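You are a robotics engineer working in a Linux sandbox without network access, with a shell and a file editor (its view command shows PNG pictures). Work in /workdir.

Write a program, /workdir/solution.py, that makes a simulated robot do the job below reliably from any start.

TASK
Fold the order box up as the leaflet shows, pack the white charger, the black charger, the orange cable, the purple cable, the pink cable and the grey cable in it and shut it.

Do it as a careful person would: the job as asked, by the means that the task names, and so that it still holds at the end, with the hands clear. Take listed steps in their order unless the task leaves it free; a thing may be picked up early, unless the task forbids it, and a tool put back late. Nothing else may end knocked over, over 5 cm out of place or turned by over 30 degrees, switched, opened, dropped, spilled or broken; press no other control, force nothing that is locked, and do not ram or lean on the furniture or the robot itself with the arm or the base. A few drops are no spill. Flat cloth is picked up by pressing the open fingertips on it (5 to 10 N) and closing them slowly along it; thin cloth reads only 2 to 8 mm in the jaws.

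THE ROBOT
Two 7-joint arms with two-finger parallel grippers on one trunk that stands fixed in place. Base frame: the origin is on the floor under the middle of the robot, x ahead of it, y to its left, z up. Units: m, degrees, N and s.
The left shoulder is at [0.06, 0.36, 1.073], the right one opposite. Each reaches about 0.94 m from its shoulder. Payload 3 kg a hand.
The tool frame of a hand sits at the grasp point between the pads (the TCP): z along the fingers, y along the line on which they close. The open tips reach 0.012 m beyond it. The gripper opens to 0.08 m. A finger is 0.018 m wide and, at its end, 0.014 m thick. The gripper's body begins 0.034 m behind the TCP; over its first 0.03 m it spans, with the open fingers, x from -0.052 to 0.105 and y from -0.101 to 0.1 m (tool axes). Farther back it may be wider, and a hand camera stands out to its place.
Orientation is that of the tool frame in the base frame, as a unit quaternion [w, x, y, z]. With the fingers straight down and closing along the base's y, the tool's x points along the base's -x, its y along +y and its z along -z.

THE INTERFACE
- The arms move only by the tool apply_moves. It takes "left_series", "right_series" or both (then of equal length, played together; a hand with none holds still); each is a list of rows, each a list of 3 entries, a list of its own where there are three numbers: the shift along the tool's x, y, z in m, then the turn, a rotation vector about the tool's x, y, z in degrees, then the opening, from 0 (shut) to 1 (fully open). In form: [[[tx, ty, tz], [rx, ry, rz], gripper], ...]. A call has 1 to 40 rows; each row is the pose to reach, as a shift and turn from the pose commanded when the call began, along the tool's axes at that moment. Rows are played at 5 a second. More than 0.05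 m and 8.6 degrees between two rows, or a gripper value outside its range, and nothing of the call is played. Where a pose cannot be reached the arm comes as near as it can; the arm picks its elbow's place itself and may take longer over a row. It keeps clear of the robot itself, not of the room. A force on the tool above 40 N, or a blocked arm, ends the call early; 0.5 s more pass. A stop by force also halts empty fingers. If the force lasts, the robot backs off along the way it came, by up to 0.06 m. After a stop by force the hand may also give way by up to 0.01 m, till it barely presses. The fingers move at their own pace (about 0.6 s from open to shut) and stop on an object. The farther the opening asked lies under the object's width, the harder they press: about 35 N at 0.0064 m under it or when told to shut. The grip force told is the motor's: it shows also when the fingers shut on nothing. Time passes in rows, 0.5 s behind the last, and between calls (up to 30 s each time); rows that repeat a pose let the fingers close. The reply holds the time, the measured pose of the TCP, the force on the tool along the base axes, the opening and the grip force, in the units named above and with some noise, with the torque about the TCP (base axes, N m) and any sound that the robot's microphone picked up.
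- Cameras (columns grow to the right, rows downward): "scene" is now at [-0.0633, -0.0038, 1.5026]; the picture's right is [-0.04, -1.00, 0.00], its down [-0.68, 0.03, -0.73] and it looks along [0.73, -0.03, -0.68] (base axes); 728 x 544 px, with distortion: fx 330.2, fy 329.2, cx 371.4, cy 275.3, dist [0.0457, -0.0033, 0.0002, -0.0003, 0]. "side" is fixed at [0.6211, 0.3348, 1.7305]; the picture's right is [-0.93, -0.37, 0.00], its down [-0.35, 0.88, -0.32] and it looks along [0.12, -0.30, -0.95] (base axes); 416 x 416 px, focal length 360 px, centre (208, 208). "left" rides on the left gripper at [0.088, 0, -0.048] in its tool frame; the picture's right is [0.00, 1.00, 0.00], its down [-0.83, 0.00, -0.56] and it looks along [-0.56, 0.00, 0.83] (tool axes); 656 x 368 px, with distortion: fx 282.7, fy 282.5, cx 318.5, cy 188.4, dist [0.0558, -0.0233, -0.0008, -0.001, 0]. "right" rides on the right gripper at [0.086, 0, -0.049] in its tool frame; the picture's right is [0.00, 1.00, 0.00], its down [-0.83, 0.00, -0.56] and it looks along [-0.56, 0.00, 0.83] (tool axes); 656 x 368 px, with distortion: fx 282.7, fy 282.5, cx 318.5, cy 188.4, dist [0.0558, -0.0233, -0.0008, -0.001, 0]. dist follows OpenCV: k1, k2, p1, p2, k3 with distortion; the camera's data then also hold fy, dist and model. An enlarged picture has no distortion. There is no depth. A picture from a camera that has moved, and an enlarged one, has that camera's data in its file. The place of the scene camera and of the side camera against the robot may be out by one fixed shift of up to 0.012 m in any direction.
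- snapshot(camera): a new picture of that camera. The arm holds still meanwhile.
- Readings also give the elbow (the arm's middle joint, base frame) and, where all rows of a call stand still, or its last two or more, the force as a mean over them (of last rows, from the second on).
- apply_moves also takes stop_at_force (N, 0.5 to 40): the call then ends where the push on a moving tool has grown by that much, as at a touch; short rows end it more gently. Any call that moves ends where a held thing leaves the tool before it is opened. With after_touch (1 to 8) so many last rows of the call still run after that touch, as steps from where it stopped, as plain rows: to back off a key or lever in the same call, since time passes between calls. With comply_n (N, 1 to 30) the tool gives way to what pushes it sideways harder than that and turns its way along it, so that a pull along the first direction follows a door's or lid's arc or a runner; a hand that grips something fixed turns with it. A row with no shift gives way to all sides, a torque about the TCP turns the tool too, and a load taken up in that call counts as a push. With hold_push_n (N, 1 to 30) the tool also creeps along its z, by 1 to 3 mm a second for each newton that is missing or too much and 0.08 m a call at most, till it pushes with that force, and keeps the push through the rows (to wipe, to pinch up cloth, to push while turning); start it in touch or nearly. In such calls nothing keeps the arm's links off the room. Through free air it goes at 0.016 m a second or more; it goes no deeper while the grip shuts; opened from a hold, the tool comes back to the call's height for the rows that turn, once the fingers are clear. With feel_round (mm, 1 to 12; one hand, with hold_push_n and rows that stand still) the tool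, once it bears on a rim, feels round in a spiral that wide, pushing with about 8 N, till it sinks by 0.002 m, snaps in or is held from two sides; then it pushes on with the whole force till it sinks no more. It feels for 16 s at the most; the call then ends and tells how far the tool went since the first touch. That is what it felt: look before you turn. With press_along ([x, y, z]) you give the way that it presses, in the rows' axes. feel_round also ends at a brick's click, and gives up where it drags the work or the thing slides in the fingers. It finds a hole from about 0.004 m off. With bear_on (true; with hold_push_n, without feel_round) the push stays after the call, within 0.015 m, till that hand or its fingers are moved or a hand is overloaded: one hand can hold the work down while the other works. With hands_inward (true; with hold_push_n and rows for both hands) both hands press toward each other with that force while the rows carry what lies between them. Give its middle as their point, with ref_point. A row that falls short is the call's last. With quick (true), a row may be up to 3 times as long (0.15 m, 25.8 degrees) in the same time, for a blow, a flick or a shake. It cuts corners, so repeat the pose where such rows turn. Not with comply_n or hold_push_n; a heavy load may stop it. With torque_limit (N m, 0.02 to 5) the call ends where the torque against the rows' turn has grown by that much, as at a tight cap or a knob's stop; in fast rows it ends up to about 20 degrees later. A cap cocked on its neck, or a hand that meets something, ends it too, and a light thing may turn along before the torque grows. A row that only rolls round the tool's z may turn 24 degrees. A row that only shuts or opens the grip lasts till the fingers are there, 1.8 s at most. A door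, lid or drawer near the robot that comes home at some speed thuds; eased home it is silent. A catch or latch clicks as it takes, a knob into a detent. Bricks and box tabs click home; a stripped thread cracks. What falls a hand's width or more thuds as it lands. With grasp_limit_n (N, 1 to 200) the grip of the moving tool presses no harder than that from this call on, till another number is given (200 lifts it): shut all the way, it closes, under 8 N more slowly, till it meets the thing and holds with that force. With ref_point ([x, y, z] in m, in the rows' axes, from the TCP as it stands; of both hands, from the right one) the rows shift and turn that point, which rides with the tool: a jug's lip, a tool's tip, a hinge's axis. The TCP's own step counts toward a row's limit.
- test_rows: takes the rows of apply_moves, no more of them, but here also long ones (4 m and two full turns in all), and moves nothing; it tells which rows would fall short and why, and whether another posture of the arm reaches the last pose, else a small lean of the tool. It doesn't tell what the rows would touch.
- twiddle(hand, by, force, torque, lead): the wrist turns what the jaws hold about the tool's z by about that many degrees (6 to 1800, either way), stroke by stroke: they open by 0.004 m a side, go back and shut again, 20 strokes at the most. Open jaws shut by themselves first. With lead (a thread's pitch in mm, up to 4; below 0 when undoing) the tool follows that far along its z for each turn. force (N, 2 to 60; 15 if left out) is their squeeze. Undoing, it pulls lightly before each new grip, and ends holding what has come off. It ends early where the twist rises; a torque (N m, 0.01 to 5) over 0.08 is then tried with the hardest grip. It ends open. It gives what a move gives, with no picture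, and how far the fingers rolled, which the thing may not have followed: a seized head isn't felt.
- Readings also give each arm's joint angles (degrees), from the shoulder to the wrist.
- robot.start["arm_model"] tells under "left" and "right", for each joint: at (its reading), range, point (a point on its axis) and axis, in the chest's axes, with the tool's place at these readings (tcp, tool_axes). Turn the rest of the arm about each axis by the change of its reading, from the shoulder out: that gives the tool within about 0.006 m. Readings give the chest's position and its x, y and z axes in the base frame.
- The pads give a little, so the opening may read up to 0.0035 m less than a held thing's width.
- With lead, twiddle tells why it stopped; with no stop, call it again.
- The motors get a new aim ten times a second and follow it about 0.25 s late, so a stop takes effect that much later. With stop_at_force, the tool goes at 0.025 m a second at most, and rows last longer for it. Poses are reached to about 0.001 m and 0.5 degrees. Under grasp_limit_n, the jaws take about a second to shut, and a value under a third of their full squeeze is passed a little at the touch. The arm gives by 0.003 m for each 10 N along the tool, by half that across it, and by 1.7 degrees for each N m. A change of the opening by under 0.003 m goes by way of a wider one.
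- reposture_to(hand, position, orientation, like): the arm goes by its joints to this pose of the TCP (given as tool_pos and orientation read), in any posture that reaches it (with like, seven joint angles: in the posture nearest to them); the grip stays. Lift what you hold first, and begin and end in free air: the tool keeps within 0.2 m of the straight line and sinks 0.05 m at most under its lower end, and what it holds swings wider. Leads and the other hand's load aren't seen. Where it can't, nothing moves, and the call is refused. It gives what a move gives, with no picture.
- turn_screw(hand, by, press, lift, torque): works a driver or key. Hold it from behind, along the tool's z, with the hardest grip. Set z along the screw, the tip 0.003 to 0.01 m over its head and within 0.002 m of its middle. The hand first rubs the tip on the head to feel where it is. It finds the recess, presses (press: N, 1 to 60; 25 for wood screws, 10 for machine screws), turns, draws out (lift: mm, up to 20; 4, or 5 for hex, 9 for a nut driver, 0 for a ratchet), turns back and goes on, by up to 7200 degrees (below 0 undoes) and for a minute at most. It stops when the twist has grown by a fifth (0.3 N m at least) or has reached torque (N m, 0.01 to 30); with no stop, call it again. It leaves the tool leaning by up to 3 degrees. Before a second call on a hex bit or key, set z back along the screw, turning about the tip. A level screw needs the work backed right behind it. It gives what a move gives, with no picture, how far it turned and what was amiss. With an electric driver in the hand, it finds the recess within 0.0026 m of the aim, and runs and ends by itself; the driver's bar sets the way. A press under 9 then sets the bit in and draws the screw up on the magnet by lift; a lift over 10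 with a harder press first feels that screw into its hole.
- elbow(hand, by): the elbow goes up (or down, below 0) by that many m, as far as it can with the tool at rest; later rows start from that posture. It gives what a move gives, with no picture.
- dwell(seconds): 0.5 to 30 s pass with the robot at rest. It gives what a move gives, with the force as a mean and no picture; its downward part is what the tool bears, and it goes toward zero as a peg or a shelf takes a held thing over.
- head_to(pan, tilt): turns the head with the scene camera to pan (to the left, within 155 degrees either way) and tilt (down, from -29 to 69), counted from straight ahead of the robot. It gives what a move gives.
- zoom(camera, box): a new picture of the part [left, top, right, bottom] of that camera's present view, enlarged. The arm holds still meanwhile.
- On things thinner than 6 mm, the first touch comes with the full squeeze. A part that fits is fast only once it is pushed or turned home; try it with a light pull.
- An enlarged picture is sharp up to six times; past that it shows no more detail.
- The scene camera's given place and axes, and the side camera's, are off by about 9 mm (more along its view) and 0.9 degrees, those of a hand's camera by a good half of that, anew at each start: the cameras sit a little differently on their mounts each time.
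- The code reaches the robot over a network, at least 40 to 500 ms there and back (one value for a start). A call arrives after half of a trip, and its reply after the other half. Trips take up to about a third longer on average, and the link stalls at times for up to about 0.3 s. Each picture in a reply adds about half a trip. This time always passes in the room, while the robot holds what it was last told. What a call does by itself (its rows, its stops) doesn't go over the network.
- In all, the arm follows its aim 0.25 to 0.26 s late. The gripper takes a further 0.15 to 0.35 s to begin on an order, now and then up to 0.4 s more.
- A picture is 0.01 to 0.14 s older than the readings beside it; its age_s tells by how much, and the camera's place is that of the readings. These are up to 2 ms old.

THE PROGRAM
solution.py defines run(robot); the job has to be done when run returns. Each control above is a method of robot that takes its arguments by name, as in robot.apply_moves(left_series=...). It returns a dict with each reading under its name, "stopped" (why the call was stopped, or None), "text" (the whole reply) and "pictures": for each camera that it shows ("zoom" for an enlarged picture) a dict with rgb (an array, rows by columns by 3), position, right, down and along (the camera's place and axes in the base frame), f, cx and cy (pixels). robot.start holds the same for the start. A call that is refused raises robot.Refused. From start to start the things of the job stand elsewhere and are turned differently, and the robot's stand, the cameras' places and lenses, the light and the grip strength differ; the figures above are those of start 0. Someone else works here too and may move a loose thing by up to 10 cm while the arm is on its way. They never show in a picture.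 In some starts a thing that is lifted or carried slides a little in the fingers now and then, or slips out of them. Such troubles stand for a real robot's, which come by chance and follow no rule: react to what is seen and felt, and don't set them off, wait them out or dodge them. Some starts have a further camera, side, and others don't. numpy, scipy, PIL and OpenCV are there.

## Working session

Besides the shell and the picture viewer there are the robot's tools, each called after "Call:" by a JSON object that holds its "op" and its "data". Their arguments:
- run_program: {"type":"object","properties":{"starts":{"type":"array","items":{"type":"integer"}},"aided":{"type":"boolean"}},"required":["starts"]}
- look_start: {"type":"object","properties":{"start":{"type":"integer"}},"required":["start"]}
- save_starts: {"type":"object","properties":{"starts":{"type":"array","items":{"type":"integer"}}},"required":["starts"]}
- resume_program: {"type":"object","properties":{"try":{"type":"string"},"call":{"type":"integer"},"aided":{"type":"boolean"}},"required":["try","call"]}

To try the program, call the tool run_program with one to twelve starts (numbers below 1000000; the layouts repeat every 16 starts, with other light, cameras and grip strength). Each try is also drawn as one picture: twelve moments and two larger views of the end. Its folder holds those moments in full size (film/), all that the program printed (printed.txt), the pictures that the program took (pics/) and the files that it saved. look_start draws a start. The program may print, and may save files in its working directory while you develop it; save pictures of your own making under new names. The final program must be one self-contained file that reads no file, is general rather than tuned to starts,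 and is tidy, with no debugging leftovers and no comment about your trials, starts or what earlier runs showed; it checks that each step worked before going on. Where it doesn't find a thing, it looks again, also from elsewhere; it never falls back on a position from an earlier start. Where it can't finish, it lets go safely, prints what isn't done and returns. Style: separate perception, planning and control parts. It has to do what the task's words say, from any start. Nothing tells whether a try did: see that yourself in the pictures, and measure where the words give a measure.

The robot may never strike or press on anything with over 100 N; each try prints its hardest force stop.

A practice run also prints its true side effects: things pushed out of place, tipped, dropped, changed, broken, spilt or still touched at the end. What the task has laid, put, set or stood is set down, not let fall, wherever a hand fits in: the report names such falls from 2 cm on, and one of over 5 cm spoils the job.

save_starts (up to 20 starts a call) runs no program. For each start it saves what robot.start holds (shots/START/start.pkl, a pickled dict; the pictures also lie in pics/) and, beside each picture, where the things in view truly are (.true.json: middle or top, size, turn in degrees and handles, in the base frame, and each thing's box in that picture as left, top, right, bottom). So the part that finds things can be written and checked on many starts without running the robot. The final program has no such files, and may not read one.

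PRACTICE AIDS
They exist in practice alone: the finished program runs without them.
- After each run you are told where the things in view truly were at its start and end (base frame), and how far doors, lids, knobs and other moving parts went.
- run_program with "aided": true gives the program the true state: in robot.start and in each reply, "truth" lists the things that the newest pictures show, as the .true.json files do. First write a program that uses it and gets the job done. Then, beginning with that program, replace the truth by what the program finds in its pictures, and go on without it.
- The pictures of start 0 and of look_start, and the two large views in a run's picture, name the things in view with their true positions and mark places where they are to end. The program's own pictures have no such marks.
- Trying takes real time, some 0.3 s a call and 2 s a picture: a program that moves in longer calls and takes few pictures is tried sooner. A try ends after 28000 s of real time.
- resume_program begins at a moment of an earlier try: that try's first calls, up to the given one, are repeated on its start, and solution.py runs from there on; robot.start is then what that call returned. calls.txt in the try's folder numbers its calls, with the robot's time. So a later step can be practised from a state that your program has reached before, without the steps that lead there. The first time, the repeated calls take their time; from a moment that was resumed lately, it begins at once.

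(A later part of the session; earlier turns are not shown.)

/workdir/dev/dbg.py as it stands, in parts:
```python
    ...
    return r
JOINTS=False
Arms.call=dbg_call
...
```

Call:
{"op": "run_program", "data": {"starts": [97,100,101,104,96,98,102,103]}}

```text
start 97: the program ran to its end; ended at 297 s after 133 calls; force stops 0; side effects: none; picture: runs/060_start97/film.png
truly, at the start (base frame, m): order box middle [0.669, 0.149, 0.741], turned 2.0 degrees; white charger middle [0.869, 0.11, 0.752], turned 164.0 degrees; order box inside top [0.669, 0.15, 0.743], turned 2.0 degrees; black charger middle [0.734, -0.145, 0.752], turned -77.0 degrees; orange cable middle [0.653, -0.133, 0.749], turned -156.0 degrees; purple cable middle [0.727, -0.284, 0.749], turned -46.0 degrees; pink cable middle [0.868, -0.15, 0.749], turned 40.0 degrees; grey cable middle [0.833, -0.068, 0.749], turned -165.0 degrees; order box left back ear middle [0.548, 0.255, 0.741], turned to 0.0 degrees (shut 90.0, open 0.0); order box left side middle [0.553, 0.144, 0.741], turned to 0.0 degrees (shut 90.0, open 0.0); order box back wall middle [0.665, 0.26, 0.741], turned to -0.0 degrees (shut 90.0, open 0.0); order box left lid wing middle [0.554, 0.365, 0.741], turned to 0.0 degrees (shut 90.0, open 0.0); order box left front ear middle [0.558, 0.031, 0.741], turned to -0.0 degrees (shut 90.0, open 0.0); order box lid middle [0.66, 0.367, 0.741], turned to 0.0 degrees (shut 90.0, open 0.0); order box front wall middle [0.674, 0.037, 0.741], turned to -0.0 degrees (shut 90.0, open 0.0); order box wall top middle [0.675, 0.008, 0.741], turned to -0.0 degrees (shut 90.0, open 0.0)
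truly, at the end (base frame, m): order box middle [0.621, 0.038, 0.741], turned 19.0 degrees; white charger middle [0.648, -0.394, 0.752], turned -164.0 degrees; order box inside top [0.62, 0.04, 0.743], turned 19.0 degrees; black charger middle [0.801, -0.28, 0.752], turned -64.0 degrees; orange cable middle [0.643, -0.26, 0.749], turned -167.0 degrees; purple cable middle [0.727, -0.284, 0.749], turned -46.0 degrees; pink cable middle [0.727, -0.379, 0.749], turned -26.0 degrees; grey cable middle [0.607, -0.34, 0.749], turned 178.0 degrees; order box right side middle [0.721, 0.073, 0.762], turned to 55.8 degrees (shut 90.0, open 0.0); order box left side middle [0.528, 0.006, 0.766], turned to 72.9 degrees (shut 90.0, open 0.0); order box right back ear middle [0.685, 0.178, 0.762], turned to 0.1 degrees (shut 90.0, open 0.0); order box left front ear middle [0.564, -0.1, 0.765], turned to -0.5 degrees (shut 90.0, open 0.0); order box front wall middle [0.657, -0.067, 0.742], turned to 0.0 degrees (shut 90.0, open 0.0); order box wall top middle [0.667, -0.094, 0.742], turned to -0.0 degrees (shut 90.0, open 0.0); order box right front ear middle [0.757, -0.034, 0.762], turned to 0.0 degrees (shut 90.0, open 0.0); order box inner wall middle [0.676, -0.12, 0.742], turned to -0.0 degrees (shut 90.0, open 0.0)
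truly, parts that move: order box left back ear turns from 90 (shut) to 0 (open) degrees: 0 at the start, -0.5 to 0 on the way, -0.5 at the end; order box left side turns from 90 (shut) to 0 (open) degrees: 0 at the start, -0.1 to 73.3 on the way, 72.9 at the end; order box back wall turns from 90 (shut) to 0 (open) degrees: -0 at the start, -0 to 0.1 on the way, 0.1 at the end; order box left lid wing turns from 90 (shut) to 0 (open) degrees: 0 at the start, 0 to 0 on the way, 0 at the end; order box left front ear turns from 90 (shut) to 0 (open) degrees: -0 at the start, -0.5 to 0.4 on the way, -0.5 at the end; order box lid turns from 90 (shut) to 0 (open) degrees: 0 at the start, 0 to 0.2 on the way, 0 at the end; order box front wall turns from 90 (shut) to 0 (open) degrees: -0 at the start, -0 to -0 on the way, 0 at the end; order box wall top turns from 90 (shut) to 0 (open) degrees: -0 at the start, -0 to -0 on the way, -0 at the end
Trouble while trying to make room: something lies where the white charger was to go.
Trouble while trying to raise the sides: a pose is out of reach.
Trouble while trying to raise the sides: a pose is out of reach.
Trouble while trying to raise the sides: a pose is out of reach.
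Trouble while trying to raise the sides: a pose is out of reach.
Trouble while trying to raise the sides: a pose is out of reach.
Trouble while trying to raise the sides: a pose is out of reach.
Not done: raise the sides; fold in the front ears; fold in the back ears; fold the front wall; crease the back wall and the flap; crease the lid's wings; pack the white charger; pack the black charger; pack the orange cable; pack the purple cable; pack the pink cable; pack the grey cable; swing the lid over; tuck in the flap.

start 100: the program ran to its end; ended at 695 s after 297 calls; force stops 0; side effects: none; picture: runs/060_start100/film.png
truly, at the start (base frame, m): order box middle [0.72, 0.254, 0.741], turned 3.0 degrees; white charger middle [0.635, -0.139, 0.752], turned 113.0 degrees; order box inside top [0.72, 0.255, 0.743], turned 3.0 degrees; black charger middle [0.625, -0.252, 0.752], turned -76.0 degrees; orange cable middle [0.765, 0.004, 0.749], turned -164.0 degrees; purple cable middle [0.829, -0.16, 0.749], turned -136.0 degrees; pink cable middle [0.707, -0.265, 0.749], turned 157.0 degrees; grey cable middle [0.6, -0.055, 0.749], turned 114.0 degrees; order box left side middle [0.603, 0.248, 0.741], turned to 0.0 degrees (shut 90.0, open 0.0); order box left front ear middle [0.608, 0.136, 0.741], turned to -0.0 degrees (shut 90.0, open 0.0); order box front wall middle [0.725, 0.142, 0.741], turned to -0.0 degrees (shut 90.0, open 0.0); order box wall top middle [0.726, 0.113, 0.741], turned to -0.0 degrees (shut 90.0, open 0.0); order box inner wall middle [0.727, 0.086, 0.741], turned to -0.0 degrees (shut 90.0, open 0.0); order box left back ear middle [0.598, 0.359, 0.741], turned to 0.0 degrees (shut 90.0, open 0.0);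 order box back wall middle [0.715, 0.365, 0.741], turned to -0.0 degrees (shut 90.0, open 0.0); order box right side middle [0.836, 0.259, 0.741], turned to 0.0 degrees (shut 90.0, open 0.0)
truly, at the end (base frame, m): order box middle [0.677, 0.035, 0.741], turned 70.0 degrees; white charger middle [0.729, 0.081, 0.755], turned 161.0 degrees; order box inside top [0.675, 0.036, 0.743], turned 70.0 degrees; black charger middle [0.659, 0.105, 0.755], turned -19.0 degrees; orange cable middle [0.69, -0.032, 0.752], turned 159.0 degrees; purple cable middle [0.619, -0.006, 0.752], turned 162.0 degrees; pink cable middle [0.71, 0.021, 0.752], turned 160.0 degrees; grey cable middle [0.637, 0.048, 0.752], turned -21.0 degrees
truly, parts that move: order box left side turns from 90 (shut) to 0 (open) degrees: 0 at the start, -0.2 to 89.3 on the way, 89.3 at the end; order box left front ear turns from 90 (shut) to 0 (open) degrees: -0 at the start, -1.9 to 133.9 on the way, 89.6 at the end; order box front wall turns from 90 (shut) to 0 (open) degrees: -0 at the start, -0 to 90.3 on the way, 89.6 at the end; order box wall top turns from 90 (shut) to 0 (open) degrees: -0 at the start, -0.2 to 80.2 on the way, 77.1 at the end; order box inner wall turns from 90 (shut) to 0 (open) degrees: -0 at the start, -0 to 115.4 on the way, 101.9 at the end; order box left back ear turns from 90 (shut) to 0 (open) degrees: 0 at the start, -1.9 to 131.5 on the way, 89.8 at the end; order box back wall turns from 90 (shut) to 0 (open) degrees: -0 at the start, -0.8 to 90.5 on the way, 90.3 at the end; order box right side turns from 90 (shut) to 0 (open) degrees: 0 at the start, 0 to 89.3 on the way, 89.3 at the end
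The box is folded, packed and shut.

start 101: the program ran to its end; ended at 690 s after 295 calls; force stops 0; side effects: none; picture: runs/060_start101/film.png
truly, at the start (base frame, m): order box middle [0.711, 0.138, 0.741], turned 10.0 degrees; white charger middle [0.789, -0.126, 0.752], turned 116.0 degrees; order box inside top [0.711, 0.14, 0.743], turned 10.0 degrees; black charger middle [0.889, -0.17, 0.752], turned 133.0 degrees; orange cable middle [0.663, -0.181, 0.749], turned 133.0 degrees; purple cable middle [0.722, -0.305, 0.749], turned -42.0 degrees; pink cable middle [0.644, -0.074, 0.749], turned -25.0 degrees; grey cable middle [0.588, -0.163, 0.749], turned 80.0 degrees; order box left back ear middle [0.576, 0.227, 0.741], turned to 0.0 degrees (shut 90.0, open 0.0); order box back wall middle [0.691, 0.248, 0.741], turned to -0.0 degrees (shut 90.0, open 0.0); order box left lid wing middle [0.566, 0.337, 0.741], turned to 0.0 degrees (shut 90.0, open 0.0); order box left side middle [0.596, 0.118, 0.741], turned to 0.0 degrees (shut 90.0, open 0.0); order box lid middle [0.672, 0.353, 0.741], turned to 0.0 degrees (shut 90.0, open 0.0); order box right back ear middle [0.806, 0.269, 0.741], turned to 0.0 degrees (shut 90.0, open 0.0); order box right lid wing middle [0.776, 0.376, 0.741], turned to 0.0 degrees (shut 90.0, open 0.0); order box lid flap middle [0.653, 0.453, 0.741], turned to 0.0 degrees (shut 90.0, open 0.0)
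truly, at the end (base frame, m): order box middle [0.683, 0.029, 0.741], turned 70.0 degrees; white charger middle [0.736, 0.075, 0.755], turned 162.0 degrees; order box inside top [0.681, 0.029, 0.743], turned 70.0 degrees; black charger middle [0.663, 0.098, 0.755], turned 161.0 degrees; orange cable middle [0.699, -0.039, 0.752], turned 161.0 degrees; purple cable middle [0.622, -0.013, 0.752], turned -21.0 degrees; pink cable middle [0.716, 0.017, 0.752], turned -19.0 degrees; grey cable middle [0.645, 0.04, 0.752], turned -19.0 degrees
truly, parts that move: order box left back ear turns from 90 (shut) to 0 (open) degrees: 0 at the start, -2.7 to 132.6 on the way, 90.6 at the end; order box back wall turns from 90 (shut) to 0 (open) degrees: -0 at the start, -0.6 to 90.5 on the way, 90.3 at the end; order box left lid wing turns from 90 (shut) to 0 (open) degrees: 0 at the start, 0 to 103.6 on the way, 87.9 at the end; order box left side turns from 90 (shut) to 0 (open) degrees: 0 at the start, -0.1 to 89.4 on the way, 89.4 at the end; order box lid turns from 90 (shut) to 0 (open) degrees: 0 at the start, 0 to 91.6 on the way, 91.6 at the end; order box right back ear turns from 90 (shut) to 0 (open) degrees: 0 at the start, -5 to 127.9 on the way, 90.2 at the end; order box right lid wing turns from 90 (shut) to 0 (open) degrees: 0 at the start, -1.5 to 95.4 on the way, 87.9 at the end; order box lid flap turns from 90 (shut) to 0 (open) degrees: 0 at the start, -0.2 to 109.9 on the way, 96.3 at the end
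The box is folded, packed and shut.

start 104: the program ran to its end; ended at 740 s after 325 calls; force stops 0; side effects: none; picture: runs/060_start104/film.png
truly, at the start (base frame, m): order box middle [0.739, 0.256, 0.741], turned 6.0 degrees; white charger middle [0.845, -0.028, 0.752], turned -156.0 degrees; order box inside top [0.738, 0.258, 0.743], turned 6.0 degrees; black charger middle [0.852, -0.122, 0.752], turned 28.0 degrees; orange cable middle [0.593, 0.049, 0.749], turned -165.0 degrees; purple cable middle [0.633, -0.176, 0.749], turned -63.0 degrees; pink cable middle [0.649, -0.044, 0.749], turned 163.0 degrees; grey cable middle [0.745, -0.242, 0.749], turned 165.0 degrees; order box left side middle [0.623, 0.243, 0.741], turned to 0.0 degrees (shut 90.0, open 0.0); order box left back ear middle [0.611, 0.354, 0.741], turned to 0.0 degrees (shut 90.0, open 0.0); order box left front ear middle [0.635, 0.132, 0.741], turned to -0.0 degrees (shut 90.0, open 0.0); order box back wall middle [0.726, 0.367, 0.741], turned to -0.0 degrees (shut 90.0, open 0.0); order box front wall middle [0.751, 0.145, 0.741], turned to -0.0 degrees (shut 90.0, open 0.0); order box wall top middle [0.754, 0.117, 0.741], turned to -0.0 degrees (shut 90.0, open 0.0); order box left lid wing middle [0.608, 0.465, 0.741], turned to 0.0 degrees (shut 90.0, open 0.0); order box inner wall middle [0.757, 0.089, 0.741], turned to -0.0 degrees (shut 90.0, open 0.0)
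truly, at the end (base frame, m): order box middle [0.686, 0.032, 0.741], turned 71.0 degrees; white charger middle [0.736, 0.08, 0.755], turned 164.0 degrees; order box inside top [0.684, 0.033, 0.743], turned 71.0 degrees; black charger middle [0.664, 0.103, 0.755], turned -17.0 degrees; orange cable middle [0.703, -0.034, 0.752], turned 162.0 degrees; purple cable middle [0.629, -0.01, 0.752], turned -18.0 degrees; pink cable middle [0.721, 0.022, 0.752], turned 162.0 degrees; grey cable middle [0.646, 0.044, 0.752], turned 162.0 degrees
truly, parts that move: order box left side turns from 90 (shut) to 0 (open) degrees: 0 at the start, -0.1 to 89.4 on the way, 89.4 at the end; order box left back ear turns from 90 (shut) to 0 (open) degrees: 0 at the start, -2.6 to 133.2 on the way, 89.8 at the end; order box left front ear turns from 90 (shut) to 0 (open) degrees: -0 at the start, -2.6 to 132.2 on the way, 89.6 at the end; order box back wall turns from 90 (shut) to 0 (open) degrees: -0 at the start, -0.7 to 90.5 on the way, 90.3 at the end; order box front wall turns from 90 (shut) to 0 (open) degrees: -0 at the start, -0 to 90.3 on the way, 89.6 at the end; order box wall top turns from 90 (shut) to 0 (open) degrees: -0 at the start, -0.2 to 80.4 on the way, 77.2 at the end; order box left lid wing turns from 90 (shut) to 0 (open) degrees: 0 at the start, 0 to 105.1 on the way, 87.9 at the end; order box inner wall turns from 90 (shut) to 0 (open) degrees: -0 at the start, -0 to 115.5 on the way, 101.8 at the end
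Trouble while trying to pack the pink cable: the pink cable is not in the fingers.
The box is folded, packed and shut.

start 96: the program ran to its end; ended at 721 s after 276 calls; force stops 0; side effects: none; picture: runs/060_start96/film.png
truly, at the start (base frame, m): order box middle [0.697, 0.087, 0.741], turned 17.0 degrees; white charger middle [0.812, -0.158, 0.752], turned -73.0 degrees; order box inside top [0.697, 0.089, 0.743], turned 17.0 degrees; black charger middle [0.664, -0.298, 0.752], turned -172.0 degrees; orange cable middle [0.587, -0.272, 0.749], turned -72.0 degrees; purple cable middle [0.751, -0.308, 0.749], turned 64.0 degrees; pink cable middle [0.883, -0.32, 0.749], turned 123.0 degrees; grey cable middle [0.719, -0.163, 0.749], turned -174.0 degrees; order box back wall middle [0.665, 0.194, 0.741], turned to -0.0 degrees (shut 90.0, open 0.0); order box left back ear middle [0.553, 0.16, 0.741], turned to 0.0 degrees (shut 90.0, open 0.0); order box lid middle [0.634, 0.296, 0.741], turned to 0.0 degrees (shut 90.0, open 0.0); order box left side middle [0.586, 0.054, 0.741], turned to 0.0 degrees (shut 90.0, open 0.0); order box left lid wing middle [0.531, 0.268, 0.741], turned to 0.0 degrees (shut 90.0, open 0.0); order box right back ear middle [0.776, 0.228, 0.741], turned to 0.0 degrees (shut 90.0, open 0.0); order box right side middle [0.809, 0.121, 0.741], turned to 0.0 degrees (shut 90.0, open 0.0); order box right lid wing middle [0.735, 0.33, 0.741], turned to 0.0 degrees (shut 90.0, open 0.0)
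truly, at the end (base frame, m): order box middle [0.679, 0.033, 0.741], turned 70.0 degrees; white charger middle [0.735, 0.079, 0.755], turned -18.0 degrees; order box inside top [0.678, 0.034, 0.743], turned 70.0 degrees; black charger middle [0.658, 0.105, 0.755], turned 161.0 degrees; orange cable middle [0.695, -0.035, 0.752], turned -17.0 degrees; purple cable middle [0.619, -0.007, 0.752], turned -20.0 degrees; pink cable middle [0.713, 0.02, 0.752], turned 161.0 degrees; grey cable middle [0.64, 0.047, 0.752], turned 160.0 degrees
truly, parts that move: order box back wall turns from 90 (shut) to 0 (open) degrees: -0 at the start, -0.8 to 90.5 on the way, 90.3 at the end; order box left back ear turns from 90 (shut) to 0 (open) degrees: 0 at the start, -3.7 to 132 on the way, 89.8 at the end; order box lid turns from 90 (shut) to 0 (open) degrees: 0 at the start, 0 to 91.3 on the way, 91.3 at the end; order box left side turns from 90 (shut) to 0 (open) degrees: 0 at the start, -0.1 to 89.3 on the way, 89.3 at the end; order box left lid wing turns from 90 (shut) to 0 (open) degrees: 0 at the start, -1.5 to 97.1 on the way, 87.8 at the end; order box right back ear turns from 90 (shut) to 0 (open) degrees: 0 at the start, -5 to 130.1 on the way, 89.8 at the end; order box right side turns from 90 (shut) to 0 (open) degrees: 0 at the start, 0 to 89.3 on the way, 89.3 at the end; order box right lid wing turns from 90 (shut) to 0 (open) degrees: 0 at the start, -1.4 to 99.2 on the way, 87.8 at the end
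The box is folded, packed and shut.

start 98: the program ran to its end; ended at 647 s after 265 calls; force stops 0; side effects: none; picture: runs/060_start98/film.png
truly, at the start (base frame, m): order box middle [0.726, 0.013, 0.741], turned 8.0 degrees; white charger middle [0.91, -0.201, 0.752], turned -64.0 degrees; order box inside top [0.725, 0.014, 0.743], turned 8.0 degrees; black charger middle [0.62, -0.296, 0.752], turned -2.0 degrees; orange cable middle [0.661, -0.453, 0.749], turned -118.0 degrees; purple cable middle [0.867, -0.306, 0.749], turned -79.0 degrees; pink cable middle [0.776, -0.293, 0.749], turned 168.0 degrees; grey cable middle [0.639, -0.378, 0.749], turned 163.0 degrees; order box left back ear middle [0.595, 0.106, 0.741], turned to 0.0 degrees (shut 90.0, open 0.0); order box left side middle [0.61, -0.004, 0.741], turned to 0.0 degrees (shut 90.0, open 0.0); order box left lid wing middle [0.589, 0.217, 0.741], turned to 0.0 degrees (shut 90.0, open 0.0); order box back wall middle [0.71, 0.123, 0.741], turned to -0.0 degrees (shut 90.0, open 0.0); order box left front ear middle [0.626, -0.115, 0.741], turned to -0.0 degrees (shut 90.0, open 0.0); order box lid middle [0.695, 0.229, 0.741], turned to 0.0 degrees (shut 90.0, open 0.0); order box front wall middle [0.742, -0.098, 0.741], turned to -0.0 degrees (shut 90.0, open 0.0); order box inner wall middle [0.75, -0.154, 0.741], turned to -0.0 degrees (shut 90.0, open 0.0)
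truly, at the end (base frame, m): order box middle [0.678, 0.034, 0.741], turned 70.0 degrees; white charger middle [0.733, 0.079, 0.755], turned -19.0 degrees; order box inside top [0.676, 0.035, 0.743], turned 70.0 degrees; black charger middle [0.66, 0.104, 0.755], turned -18.0 degrees; orange cable middle [0.692, -0.034, 0.752], turned 161.0 degrees; purple cable middle [0.619, -0.008, 0.752], turned -20.0 degrees; pink cable middle [0.711, 0.021, 0.752], turned 161.0 degrees; grey cable middle [0.639, 0.046, 0.752], turned 161.0 degrees
truly, parts that move: order box left back ear turns from 90 (shut) to 0 (open) degrees: 0 at the start, -1.5 to 132.1 on the way, 89.9 at the end; order box left side turns from 90 (shut) to 0 (open) degrees: 0 at the start, -0.3 to 89.3 on the way, 89.3 at the end; order box left lid wing turns from 90 (shut) to 0 (open) degrees: 0 at the start, -0.2 to 99.8 on the way, 87.8 at the end; order box back wall turns from 90 (shut) to 0 (open) degrees: -0 at the start, -0.5 to 90.5 on the way, 90.4 at the end; order box left front ear turns from 90 (shut) to 0 (open) degrees: -0 at the start, -1.5 to 134 on the way, 89.6 at the end; order box lid turns from 90 (shut) to 0 (open) degrees: 0 at the start, 0 to 91.1 on the way, 91.1 at the end; order box front wall turns from 90 (shut) to 0 (open) degrees: -0 at the start, -0.1 to 90.2 on the way, 89.5 at the end; order box inner wall turns from 90 (shut) to 0 (open) degrees: -0 at the start, -0 to 109.5 on the way, 100.7 at the end
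The box is folded, packed and shut.

start 102: the program ran to its end; ended at 864 s after 332 calls; force stops 0; side effects: none; picture: runs/060_start102/film.png
truly, at the start (base frame, m): order box middle [0.689, 0.225, 0.741], turned 32.0 degrees; white charger middle [0.772, -0.1, 0.752], turned 76.0 degrees; order box inside top [0.688, 0.227, 0.743], turned 32.0 degrees; black charger middle [0.606, -0.207, 0.752], turned 35.0 degrees; orange cable middle [0.592, -0.018, 0.749], turned -131.0 degrees; purple cable middle [0.728, -0.208, 0.749], turned 46.0 degrees; pink cable middle [0.698, -0.019, 0.749], turned 5.0 degrees; grey cable middle [0.897, -0.146, 0.749], turned -89.0 degrees; order box left back ear middle [0.531, 0.259, 0.741], turned to 0.0 degrees (shut 90.0, open 0.0); order box left side middle [0.59, 0.164, 0.741], turned to 0.0 degrees (shut 90.0, open 0.0); order box back wall middle [0.63, 0.321, 0.741], turned to -0.0 degrees (shut 90.0, open 0.0); order box left lid wing middle [0.482, 0.358, 0.741], turned to 0.0 degrees (shut 90.0, open 0.0); order box lid middle [0.574, 0.411, 0.741], turned to -0.0 degrees (shut 90.0, open 0.0); order box left front ear middle [0.649, 0.069, 0.741], turned to -0.0 degrees (shut 90.0, open 0.0); order box front wall middle [0.748, 0.13, 0.741], turned to -0.0 degrees (shut 90.0, open 0.0); order box right back ear middle [0.73, 0.381, 0.741], turned to 0.0 degrees (shut 90.0, open 0.0)
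truly, at the end (base frame, m): order box middle [0.684, 0.034, 0.741], turned 71.0 degrees; white charger middle [0.738, 0.081, 0.755], turned -17.0 degrees; order box inside top [0.683, 0.035, 0.743], turned 71.0 degrees; black charger middle [0.664, 0.105, 0.755], turned -18.0 degrees; orange cable middle [0.698, -0.031, 0.752], turned 161.0 degrees; purple cable middle [0.626, -0.009, 0.752], turned -17.0 degrees; pink cable middle [0.718, 0.022, 0.752], turned -19.0 degrees; grey cable middle [0.644, 0.047, 0.752], turned 161.0 degrees
truly, parts that move: order box left back ear turns from 90 (shut) to 0 (open) degrees: 0 at the start, -5.4 to 131.9 on the way, 89.9 at the end; order box left side turns from 90 (shut) to 0 (open) degrees: 0 at the start, -0.1 to 89.4 on the way, 89.4 at the end; order box back wall turns from 90 (shut) to 0 (open) degrees: -0 at the start, -0.9 to 90.5 on the way, 90.4 at the end; order box left lid wing turns from 90 (shut) to 0 (open) degrees: 0 at the start, -1.3 to 105.5 on the way, 87.9 at the end; order box lid turns from 90 (shut) to 0 (open) degrees: -0 at the start, -0 to 91.9 on the way, 91.9 at the end; order box left front ear turns from 90 (shut) to 0 (open) degrees: -0 at the start, -5.4 to 132.1 on the way, 89.6 at the end; order box front wall turns from 90 (shut) to 0 (open) degrees: -0 at the start, -0.1 to 90.7 on the way, 89.6 at the end; order box right back ear turns from 90 (shut) to 0 (open) degrees: 0 at the start, -4.6 to 129.4 on the way, 90.5 at the end
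Trouble while trying to pack the black charger: the black charger is not in the fingers.
Trouble while trying to pack the black charger: the black charger is not in the fingers.
The box is folded, packed and shut.

start 103: the program ran to its end; ended at 772 s after 327 calls; force stops 0; side effects: none; picture: runs/060_start103/film.png
truly, at the start (base frame, m): order box middle [0.724, 0.103, 0.741], turned -4.0 degrees; white charger middle [0.82, -0.169, 0.752], turned -121.0 degrees; order box inside top [0.724, 0.105, 0.743], turned -4.0 degrees; black charger middle [0.598, -0.127, 0.752], turned 66.0 degrees; orange cable middle [0.76, -0.253, 0.749], turned -125.0 degrees; purple cable middle [0.902, -0.278, 0.749], turned 115.0 degrees; pink cable middle [0.703, -0.159, 0.749], turned -160.0 degrees; grey cable middle [0.635, -0.227, 0.749], turned -28.0 degrees; order box left side middle [0.607, 0.11, 0.741], turned to 0.0 degrees (shut 90.0, open 0.0); order box left back ear middle [0.615, 0.221, 0.741], turned to 0.0 degrees (shut 90.0, open 0.0); order box left front ear middle [0.6, -0.002, 0.741], turned to -0.0 degrees (shut 90.0, open 0.0); order box back wall middle [0.731, 0.214, 0.741], turned to -0.0 degrees (shut 90.0, open 0.0); order box front wall middle [0.717, -0.009, 0.741], turned to -0.0 degrees (shut 90.0, open 0.0); order box wall top middle [0.715, -0.037, 0.741], turned to -0.0 degrees (shut 90.0, open 0.0); order box left lid wing middle [0.632, 0.331, 0.741], turned to 0.0 degrees (shut 90.0, open 0.0); order box inner wall middle [0.713, -0.065, 0.741], turned to -0.0 degrees (shut 90.0, open 0.0)
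truly, at the end (base frame, m): order box middle [0.681, 0.034, 0.741], turned 71.0 degrees; white charger middle [0.732, 0.081, 0.755], turned 163.0 degrees; order box inside top [0.679, 0.035, 0.743], turned 71.0 degrees; black charger middle [0.659, 0.103, 0.755], turned -15.0 degrees; orange cable middle [0.697, -0.033, 0.752], turned 161.0 degrees; purple cable middle [0.623, -0.011, 0.752], turned 162.0 degrees; pink cable middle [0.715, 0.022, 0.752], turned 162.0 degrees; grey cable middle [0.641, 0.044, 0.752], turned -17.0 degrees
truly, parts that move: order box left side turns from 90 (shut) to 0 (open) degrees: 0 at the start, -0.1 to 89.4 on the way, 89.4 at the end; order box left back ear turns from 90 (shut) to 0 (open) degrees: 0 at the start, -4.5 to 133.4 on the way, 89.8 at the end; order box left front ear turns from 90 (shut) to 0 (open) degrees: -0 at the start, -4.5 to 132.2 on the way, 89.6 at the end; order box back wall turns from 90 (shut) to 0 (open) degrees: -0 at the start, -0.5 to 90.5 on the way, 90.3 at the end; order box front wall turns from 90 (shut) to 0 (open) degrees: -0 at the start, -0 to 90.3 on the way, 89.5 at the end; order box wall top turns from 90 (shut) to 0 (open) degrees: -0 at the start, -0.2 to 80.4 on the way, 78.3 at the end; order box left lid wing turns from 90 (shut) to 0 (open) degrees: 0 at the start, 0 to 96.8 on the way, 87.9 at the end; order box inner wall turns from 90 (shut) to 0 (open) degrees: -0 at the start, -0 to 111.1 on the way, 100.7 at the end
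Trouble while trying to make room: the fingers met something above the orange cable.
Not done yet: make room.
The box is folded, packed and shut.
```

```bash
cd /workdir; ls runs/060_start97 runs/060_start97/pics | head -120 | tr '\n' ' '; head -70 runs/060_start97/calls.txt | cut -c1-150
```

```text
runs/060_start97: calls.txt film film.png pics printed.txt solution.py  runs/060_start97/pics: 000_left.json 000_left.png 000_right.json 000_right.png 000_scene.json 000_scene.png 000_side.json 000_side.png 002_scene.json 002_scene.png 004_zoom.json 004_zoom.png 007_left.json 007_left.png 009_left.json 009_left.png 012_left.json 012_left.png 020_right.json 020_right.png 023_right.json 023_right.png 025_right.json 025_right.png 028_zoom.json 028_zoom.png 029_zoom.json 029_zoom.png 032_right.json 032_right.png 045_right.json 045_right.png 058_right.json 058_right.png 072_right.json 072_right.png 086_left.json 086_left.png 100_right.json 100_right.png 116_zoom.json 116_zoom.png 117_zoom.json 117_zoom.png 118_zoom.json 118_zoom.png 121_right.json 121_right.png 132_zoom.json 132_zoom.png 135_left.json 135_left.png 136_right.json 136_right.png 143_left.json 143_left.png 144_right.json 144_right.png 1 1.1 s head_to
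2 1.2 s snapshot
3 5.0 s apply_moves
4 5.1 s zoom
5 8.9 s apply_moves
6 9.0 s snapshot
7 11.8 s apply_moves
8 11.9 s snapshot
9 14.7 s apply_moves
10 14.8 s snapshot
11 18.2 s apply_moves
12 21.6 s apply_moves
13 22.8 s apply_moves
14 27.9 s apply_moves
15 32.7 s apply_moves
16 32.8 s snapshot
17 35.6 s apply_moves
18 35.7 s snapshot
19 38.5 s apply_moves
20 38.6 s snapshot
21 44.0 s apply_moves
22 45.3 s zoom
23 45.6 s zoom
24 53.0 s apply_moves
25 53.1 s snapshot
26 55.6 s apply_moves
27 57.9 s apply_moves
28 59.9 s apply_moves
29 61.1 s apply_moves
30 63.6 s apply_moves
31 66.4 s apply_moves
32 68.2 s apply_moves
33 69.7 s apply_moves
34 73.1 s apply_moves
35 73.1 s snapshot
36 76.6 s apply_moves
37 79.0 s apply_moves
38 80.7 s apply_moves
39 81.9 s apply_moves
40 84.5 s apply_moves
41 87.1 s apply_moves
42 88.6 s apply_moves
43 90.2 s apply_moves
44 94.4 s apply_moves
45 94.4 s snapshot
46 97.2 s apply_moves
47 99.5 s apply_moves
48 101.5 s apply_moves
49 102.7 s apply_moves
50 106.9 s apply_moves
51 109.6 s apply_moves
52 111.4 s apply_moves
53 113.0 s apply_moves
54 116.1 s apply_moves
55 116.2 s snapshot
56 119.4 s apply_moves
57 121.8 s apply_moves
58 123.7 s apply_moves
59 124.9 s apply_moves
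60 128.7 s apply_moves
61 131.2 s apply_moves
62 133.0 s apply_moves
63 134.6 s apply_moves
64 139.9 s apply_moves
65 144.7 s apply_moves
66 144.7 s snapshot
67 148.4 s apply_moves
68 150.8 s apply_moves
69 152.5 s apply_moves
70 153.7 s apply_moves
```

View /workdir/runs/060_start97/film.png

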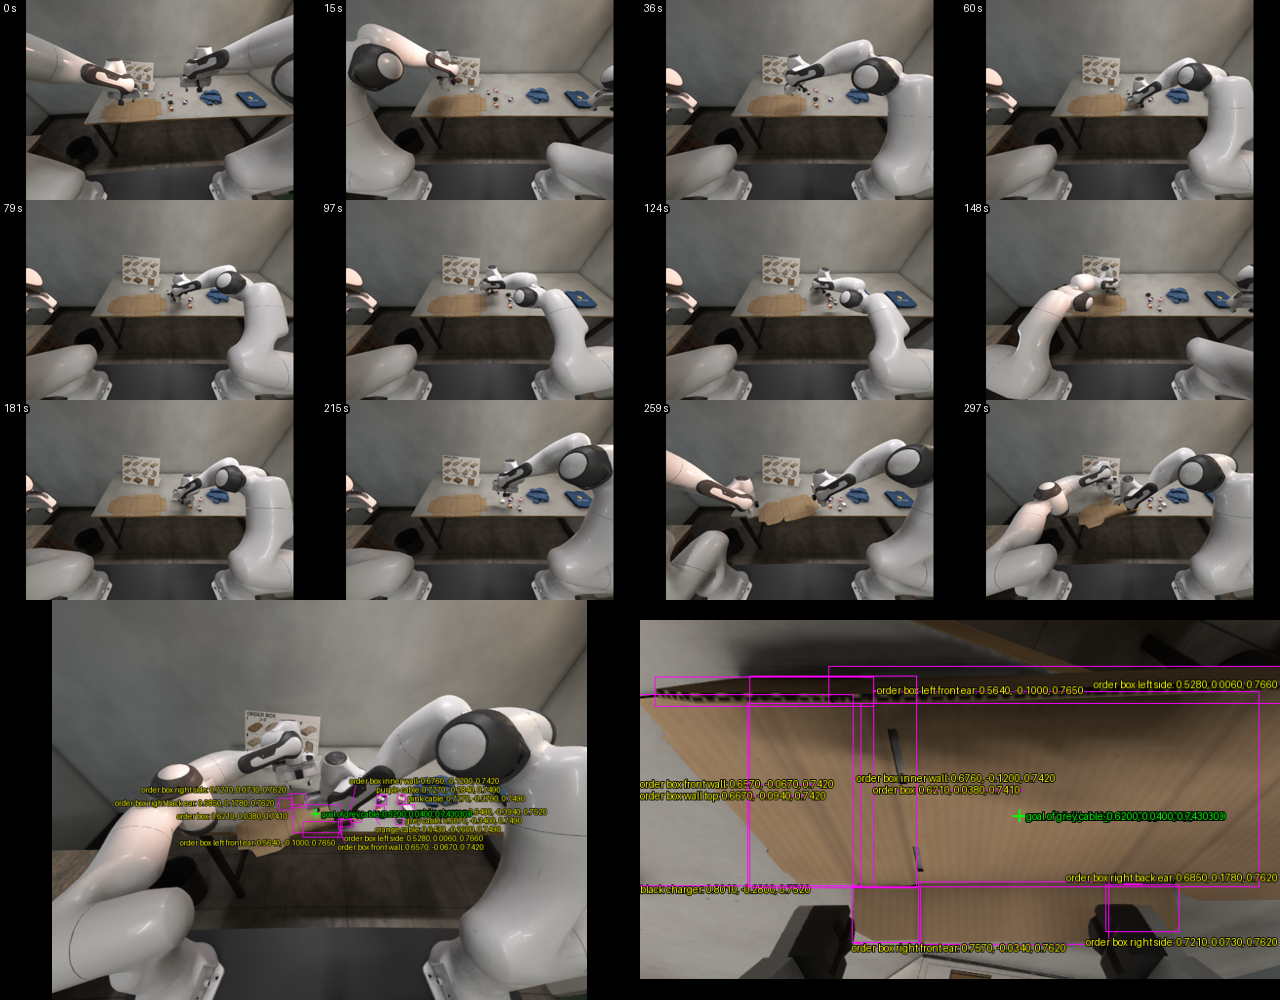

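```bash
cd /workdir && cp solution.py /tmp/solution_060.py && rm -rf /tmp/src_060 && cp -r src /tmp/src_060 && sed -i 's/^JOINTS=False/JOINTS=True/' dev/dbg.py && dev/mk stop="fold in the front" && cat dev/lg; tail -25 runs/060_start97/calls.txt | tr '\n' ';'
```

```text
#!/bin/bash
# lg START [from-regex] : log of the latest run of that start
d=$(ls -d /workdir/runs/*_start$1 /workdir/runs/*_start$1_* /workdir/runs/$1 2>/dev/null | sort | tail -1)
sed -E 's/\.0\b//g; s/, /,/g; s/  +/ /g; s/\[ /[/g; s/; the commanded pose (is now|now lies).*//; s/\(the readings are from after the stop\)//; s/ g(79\.[0-9]|80)\b//g; s/ F-?[01],-?[01],-?[01]\b//g; s/the force on the tool //; s/ (LS|RS|LFE|RFE|LBE|RBE|FW)=(88|89|90|91)//g; s/ WT=(7[89]|8[012]) IW=(98|99|10[012])//' $d/log.txt | grep -vE '\|(left|right|scene)$' | sed -n "/${2:-.}/,\$p" | cut -c1-190
109 249.6 s apply_moves;110 255.4 s apply_moves;111 257.1 s apply_moves;112 259.1 s apply_moves;113 259.2 s snapshot;114 259.3 s snapshot;115 263.1 s apply_moves;116 264.2 s apply_moves;117 266.2 s apply_moves;118 268.6 s apply_moves;119 276.9 s apply_moves;120 278.5 s apply_moves;121 280.7 s apply_moves;122 281.9 s apply_moves;123 283.8 s apply_moves;124 286.2 s apply_moves;125 289.6 s apply_moves;126 290.7 s apply_moves;127 291.5 s apply_moves;128 292.5 s apply_moves;129 293.2 s apply_moves;130 294.1 s apply_moves;131 295.1 s apply_moves;132 295.9 s apply_moves;133 296.7 s apply_moves;
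```

Call:
{"op": "run_program", "data": {"starts": [97,103], "aided": true}}

```text
start 97: the program ran to its end; ended at 259 s after 116 calls; force stops 0; side effects: none; picture: runs/061_start97/film.png
truly, at the start (base frame, m): order box middle [0.669, 0.149, 0.741], turned 2.0 degrees; white charger middle [0.869, 0.11, 0.752], turned 164.0 degrees; order box inside top [0.669, 0.15, 0.743], turned 2.0 degrees; black charger middle [0.734, -0.145, 0.752], turned -77.0 degrees; orange cable middle [0.653, -0.133, 0.749], turned -156.0 degrees; purple cable middle [0.727, -0.284, 0.749], turned -46.0 degrees; pink cable middle [0.868, -0.15, 0.749], turned 40.0 degrees; grey cable middle [0.833, -0.068, 0.749], turned -165.0 degrees; order box left back ear middle [0.548, 0.255, 0.741], turned to 0.0 degrees (shut 90.0, open 0.0); order box left side middle [0.553, 0.144, 0.741], turned to 0.0 degrees (shut 90.0, open 0.0); order box back wall middle [0.665, 0.26, 0.741], turned to -0.0 degrees (shut 90.0, open 0.0); order box left lid wing middle [0.554, 0.365, 0.741], turned to 0.0 degrees (shut 90.0, open 0.0); order box left front ear middle [0.558, 0.031, 0.741], turned to -0.0 degrees (shut 90.0, open 0.0); order box lid middle [0.66, 0.367, 0.741], turned to 0.0 degrees (shut 90.0, open 0.0); order box front wall middle [0.674, 0.037, 0.741], turned to -0.0 degrees (shut 90.0, open 0.0); order box wall top middle [0.675, 0.008, 0.741], turned to -0.0 degrees (shut 90.0, open 0.0)
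truly, at the end (base frame, m): order box middle [0.607, 0.038, 0.742], turned 18.0 degrees; white charger middle [0.601, -0.316, 0.752], turned 155.0 degrees; order box inside top [0.606, 0.039, 0.743], turned 18.0 degrees; black charger middle [0.68, -0.329, 0.752], turned -92.0 degrees; orange cable middle [0.636, -0.26, 0.749], turned -168.0 degrees; purple cable middle [0.727, -0.284, 0.749], turned -46.0 degrees; pink cable middle [0.694, -0.404, 0.749], turned -29.0 degrees; grey cable middle [0.792, -0.319, 0.749], turned -132.0 degrees; order box right side middle [0.707, 0.071, 0.762], turned to 56.4 degrees (shut 90.0, open 0.0); order box left side middle [0.513, 0.007, 0.766], turned to 73.1 degrees (shut 90.0, open 0.0); order box right back ear middle [0.672, 0.176, 0.762], turned to 0.1 degrees (shut 90.0, open 0.0); order box left front ear middle [0.548, -0.1, 0.765], turned to -0.6 degrees (shut 90.0, open 0.0); order box front wall middle [0.642, -0.069, 0.742], turned to 0.0 degrees (shut 90.0, open 0.0); order box wall top middle [0.65, -0.095, 0.742], turned to 0.0 degrees (shut 90.0, open 0.0); order box inner wall middle [0.659, -0.122, 0.742], turned to 0.0 degrees (shut 90.0, open 0.0); order box right front ear middle [0.742, -0.036, 0.762], turned to 0.0 degrees (shut 90.0, open 0.0)
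truly, parts that move: order box left back ear turns from 90 (shut) to 0 (open) degrees: 0 at the start, -0.6 to 0 on the way, -0.6 at the end; order box left side turns from 90 (shut) to 0 (open) degrees: 0 at the start, -0.1 to 73.5 on the way, 73.1 at the end; order box back wall turns from 90 (shut) to 0 (open) degrees: -0 at the start, -0 to 0.1 on the way, 0.1 at the end; order box left lid wing turns from 90 (shut) to 0 (open) degrees: 0 at the start, 0 to 0 on the way, 0 at the end; order box left front ear turns from 90 (shut) to 0 (open) degrees: -0 at the start, -0.6 to 0.5 on the way, -0.6 at the end; order box lid turns from 90 (shut) to 0 (open) degrees: 0 at the start, 0 to 0 on the way, 0 at the end; order box front wall turns from 90 (shut) to 0 (open) degrees: -0 at the start, -0 to -0 on the way, 0 at the end; order box wall top turns from 90 (shut) to 0 (open) degrees: -0 at the start, -0 to -0 on the way, 0 at the end
Trouble while trying to raise the sides: a pose is out of reach.
Trouble while trying to raise the sides: a pose is out of reach.
Trouble while trying to raise the sides: a pose is out of reach.
Trouble while trying to raise the sides: a pose is out of reach.
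Trouble while trying to raise the sides: a pose is out of reach.
Trouble while trying to raise the sides: a pose is out of reach.
Not done: raise the sides; fold in the front ears; fold in the back ears; fold the front wall; crease the back

start 103: the program ran to its end; ended at 272 s after 121 calls; force stops 0; side effects: none; picture: runs/061_start103/film.png
truly, at the start (base frame, m): order box middle [0.724, 0.103, 0.741], turned -4.0 degrees; white charger middle [0.82, -0.169, 0.752], turned -121.0 degrees; order box inside top [0.724, 0.105, 0.743], turned -4.0 degrees; black charger middle [0.598, -0.127, 0.752], turned 66.0 degrees; orange cable middle [0.76, -0.253, 0.749], turned -125.0 degrees; purple cable middle [0.902, -0.278, 0.749], turned 115.0 degrees; pink cable middle [0.703, -0.159, 0.749], turned -160.0 degrees; grey cable middle [0.635, -0.227, 0.749], turned -28.0 degrees; order box left side middle [0.607, 0.11, 0.741], turned to 0.0 degrees (shut 90.0, open 0.0); order box left back ear middle [0.615, 0.221, 0.741], turned to 0.0 degrees (shut 90.0, open 0.0); order box left front ear middle [0.6, -0.002, 0.741], turned to -0.0 degrees (shut 90.0, open 0.0); order box back wall middle [0.731, 0.214, 0.741], turned to -0.0 degrees (shut 90.0, open 0.0); order box front wall middle [0.717, -0.009, 0.741], turned to -0.0 degrees (shut 90.0, open 0.0); order box wall top middle [0.715, -0.037, 0.741], turned to -0.0 degrees (shut 90.0, open 0.0); order box left lid wing middle [0.632, 0.331, 0.741], turned to 0.0 degrees (shut 90.0, open 0.0); order box inner wall middle [0.713, -0.065, 0.741], turned to -0.0 degrees (shut 90.0, open 0.0)
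truly, at the end (base frame, m): order box middle [0.632, 0.045, 0.741], turned 19.0 degrees; white charger middle [0.791, -0.352, 0.752], turned -135.0 degrees; order box inside top [0.632, 0.047, 0.743], turned 19.0 degrees; black charger middle [0.587, -0.266, 0.752], turned 109.0 degrees; orange cable middle [0.755, -0.259, 0.749], turned -176.0 degrees; purple cable middle [0.805, -0.431, 0.749], turned 154.0 degrees; pink cable middle [0.728, -0.32, 0.749], turned -175.0 degrees; grey cable middle [0.658, -0.271, 0.749], turned -32.0 degrees; order box inner wall middle [0.686, -0.114, 0.742], turned to -0.0 degrees (shut 90.0, open 0.0); order box wall top middle [0.677, -0.088, 0.742], turned to 0.0 degrees (shut 90.0, open 0.0); order box lid middle [0.563, 0.252, 0.742], turned to 0.0 degrees (shut 90.0, open 0.0); order box front wall middle [0.668, -0.061, 0.742], turned to 0.0 degrees (shut 90.0, open 0.0); order box back wall middle [0.597, 0.151, 0.741], turned to -0.0 degrees (shut 90.0, open 0.0); order box left front ear middle [0.574, -0.093, 0.765], turned to -1.3 degrees (shut 90.0, open 0.0); order box right front ear middle [0.763, -0.03, 0.765], turned to -2.6 degrees (shut 90.0, open 0.0); order box right back ear middle [0.691, 0.182, 0.765], turned to -2.7 degrees (shut 90.0, open 0.0)
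truly, parts that move: order box left side turns from 90 (shut) to 0 (open) degrees: 0 at the start, -0.1 to 73.5 on the way, 73.3 at the end; order box left back ear turns from 90 (shut) to 0 (open) degrees: 0 at the start, -1.3 to 0 on the way, -1.3 at the end; order box left front ear turns from 90 (shut) to 0 (open) degrees: -0 at the start, -1.3 to 0.9 on the way, -1.3 at the end; order box back wall turns from 90 (shut) to 0 (open) degrees: -0 at the start, -0.1 to 0.1 on the way, -0 at the end; order box front wall turns from 90 (shut) to 0 (open) degrees: -0 at the start, -0 to -0 on the way, 0 at the end; order box wall top turns from 90 (shut) to 0 (open) degrees: -0 at the start, -0 to -0 on the way, 0 at the end; order box left lid wing turns from 90 (shut) to 0 (open) degrees: 0 at the start, 0 to 0 on the way, 0 at the end; order box inner wall turns from 90 (shut) to 0 (open) degrees: -0 at the start, -0 to -0 on the way, -0 at the end
Trouble while trying to make room: the black charger is not in the fingers.
```

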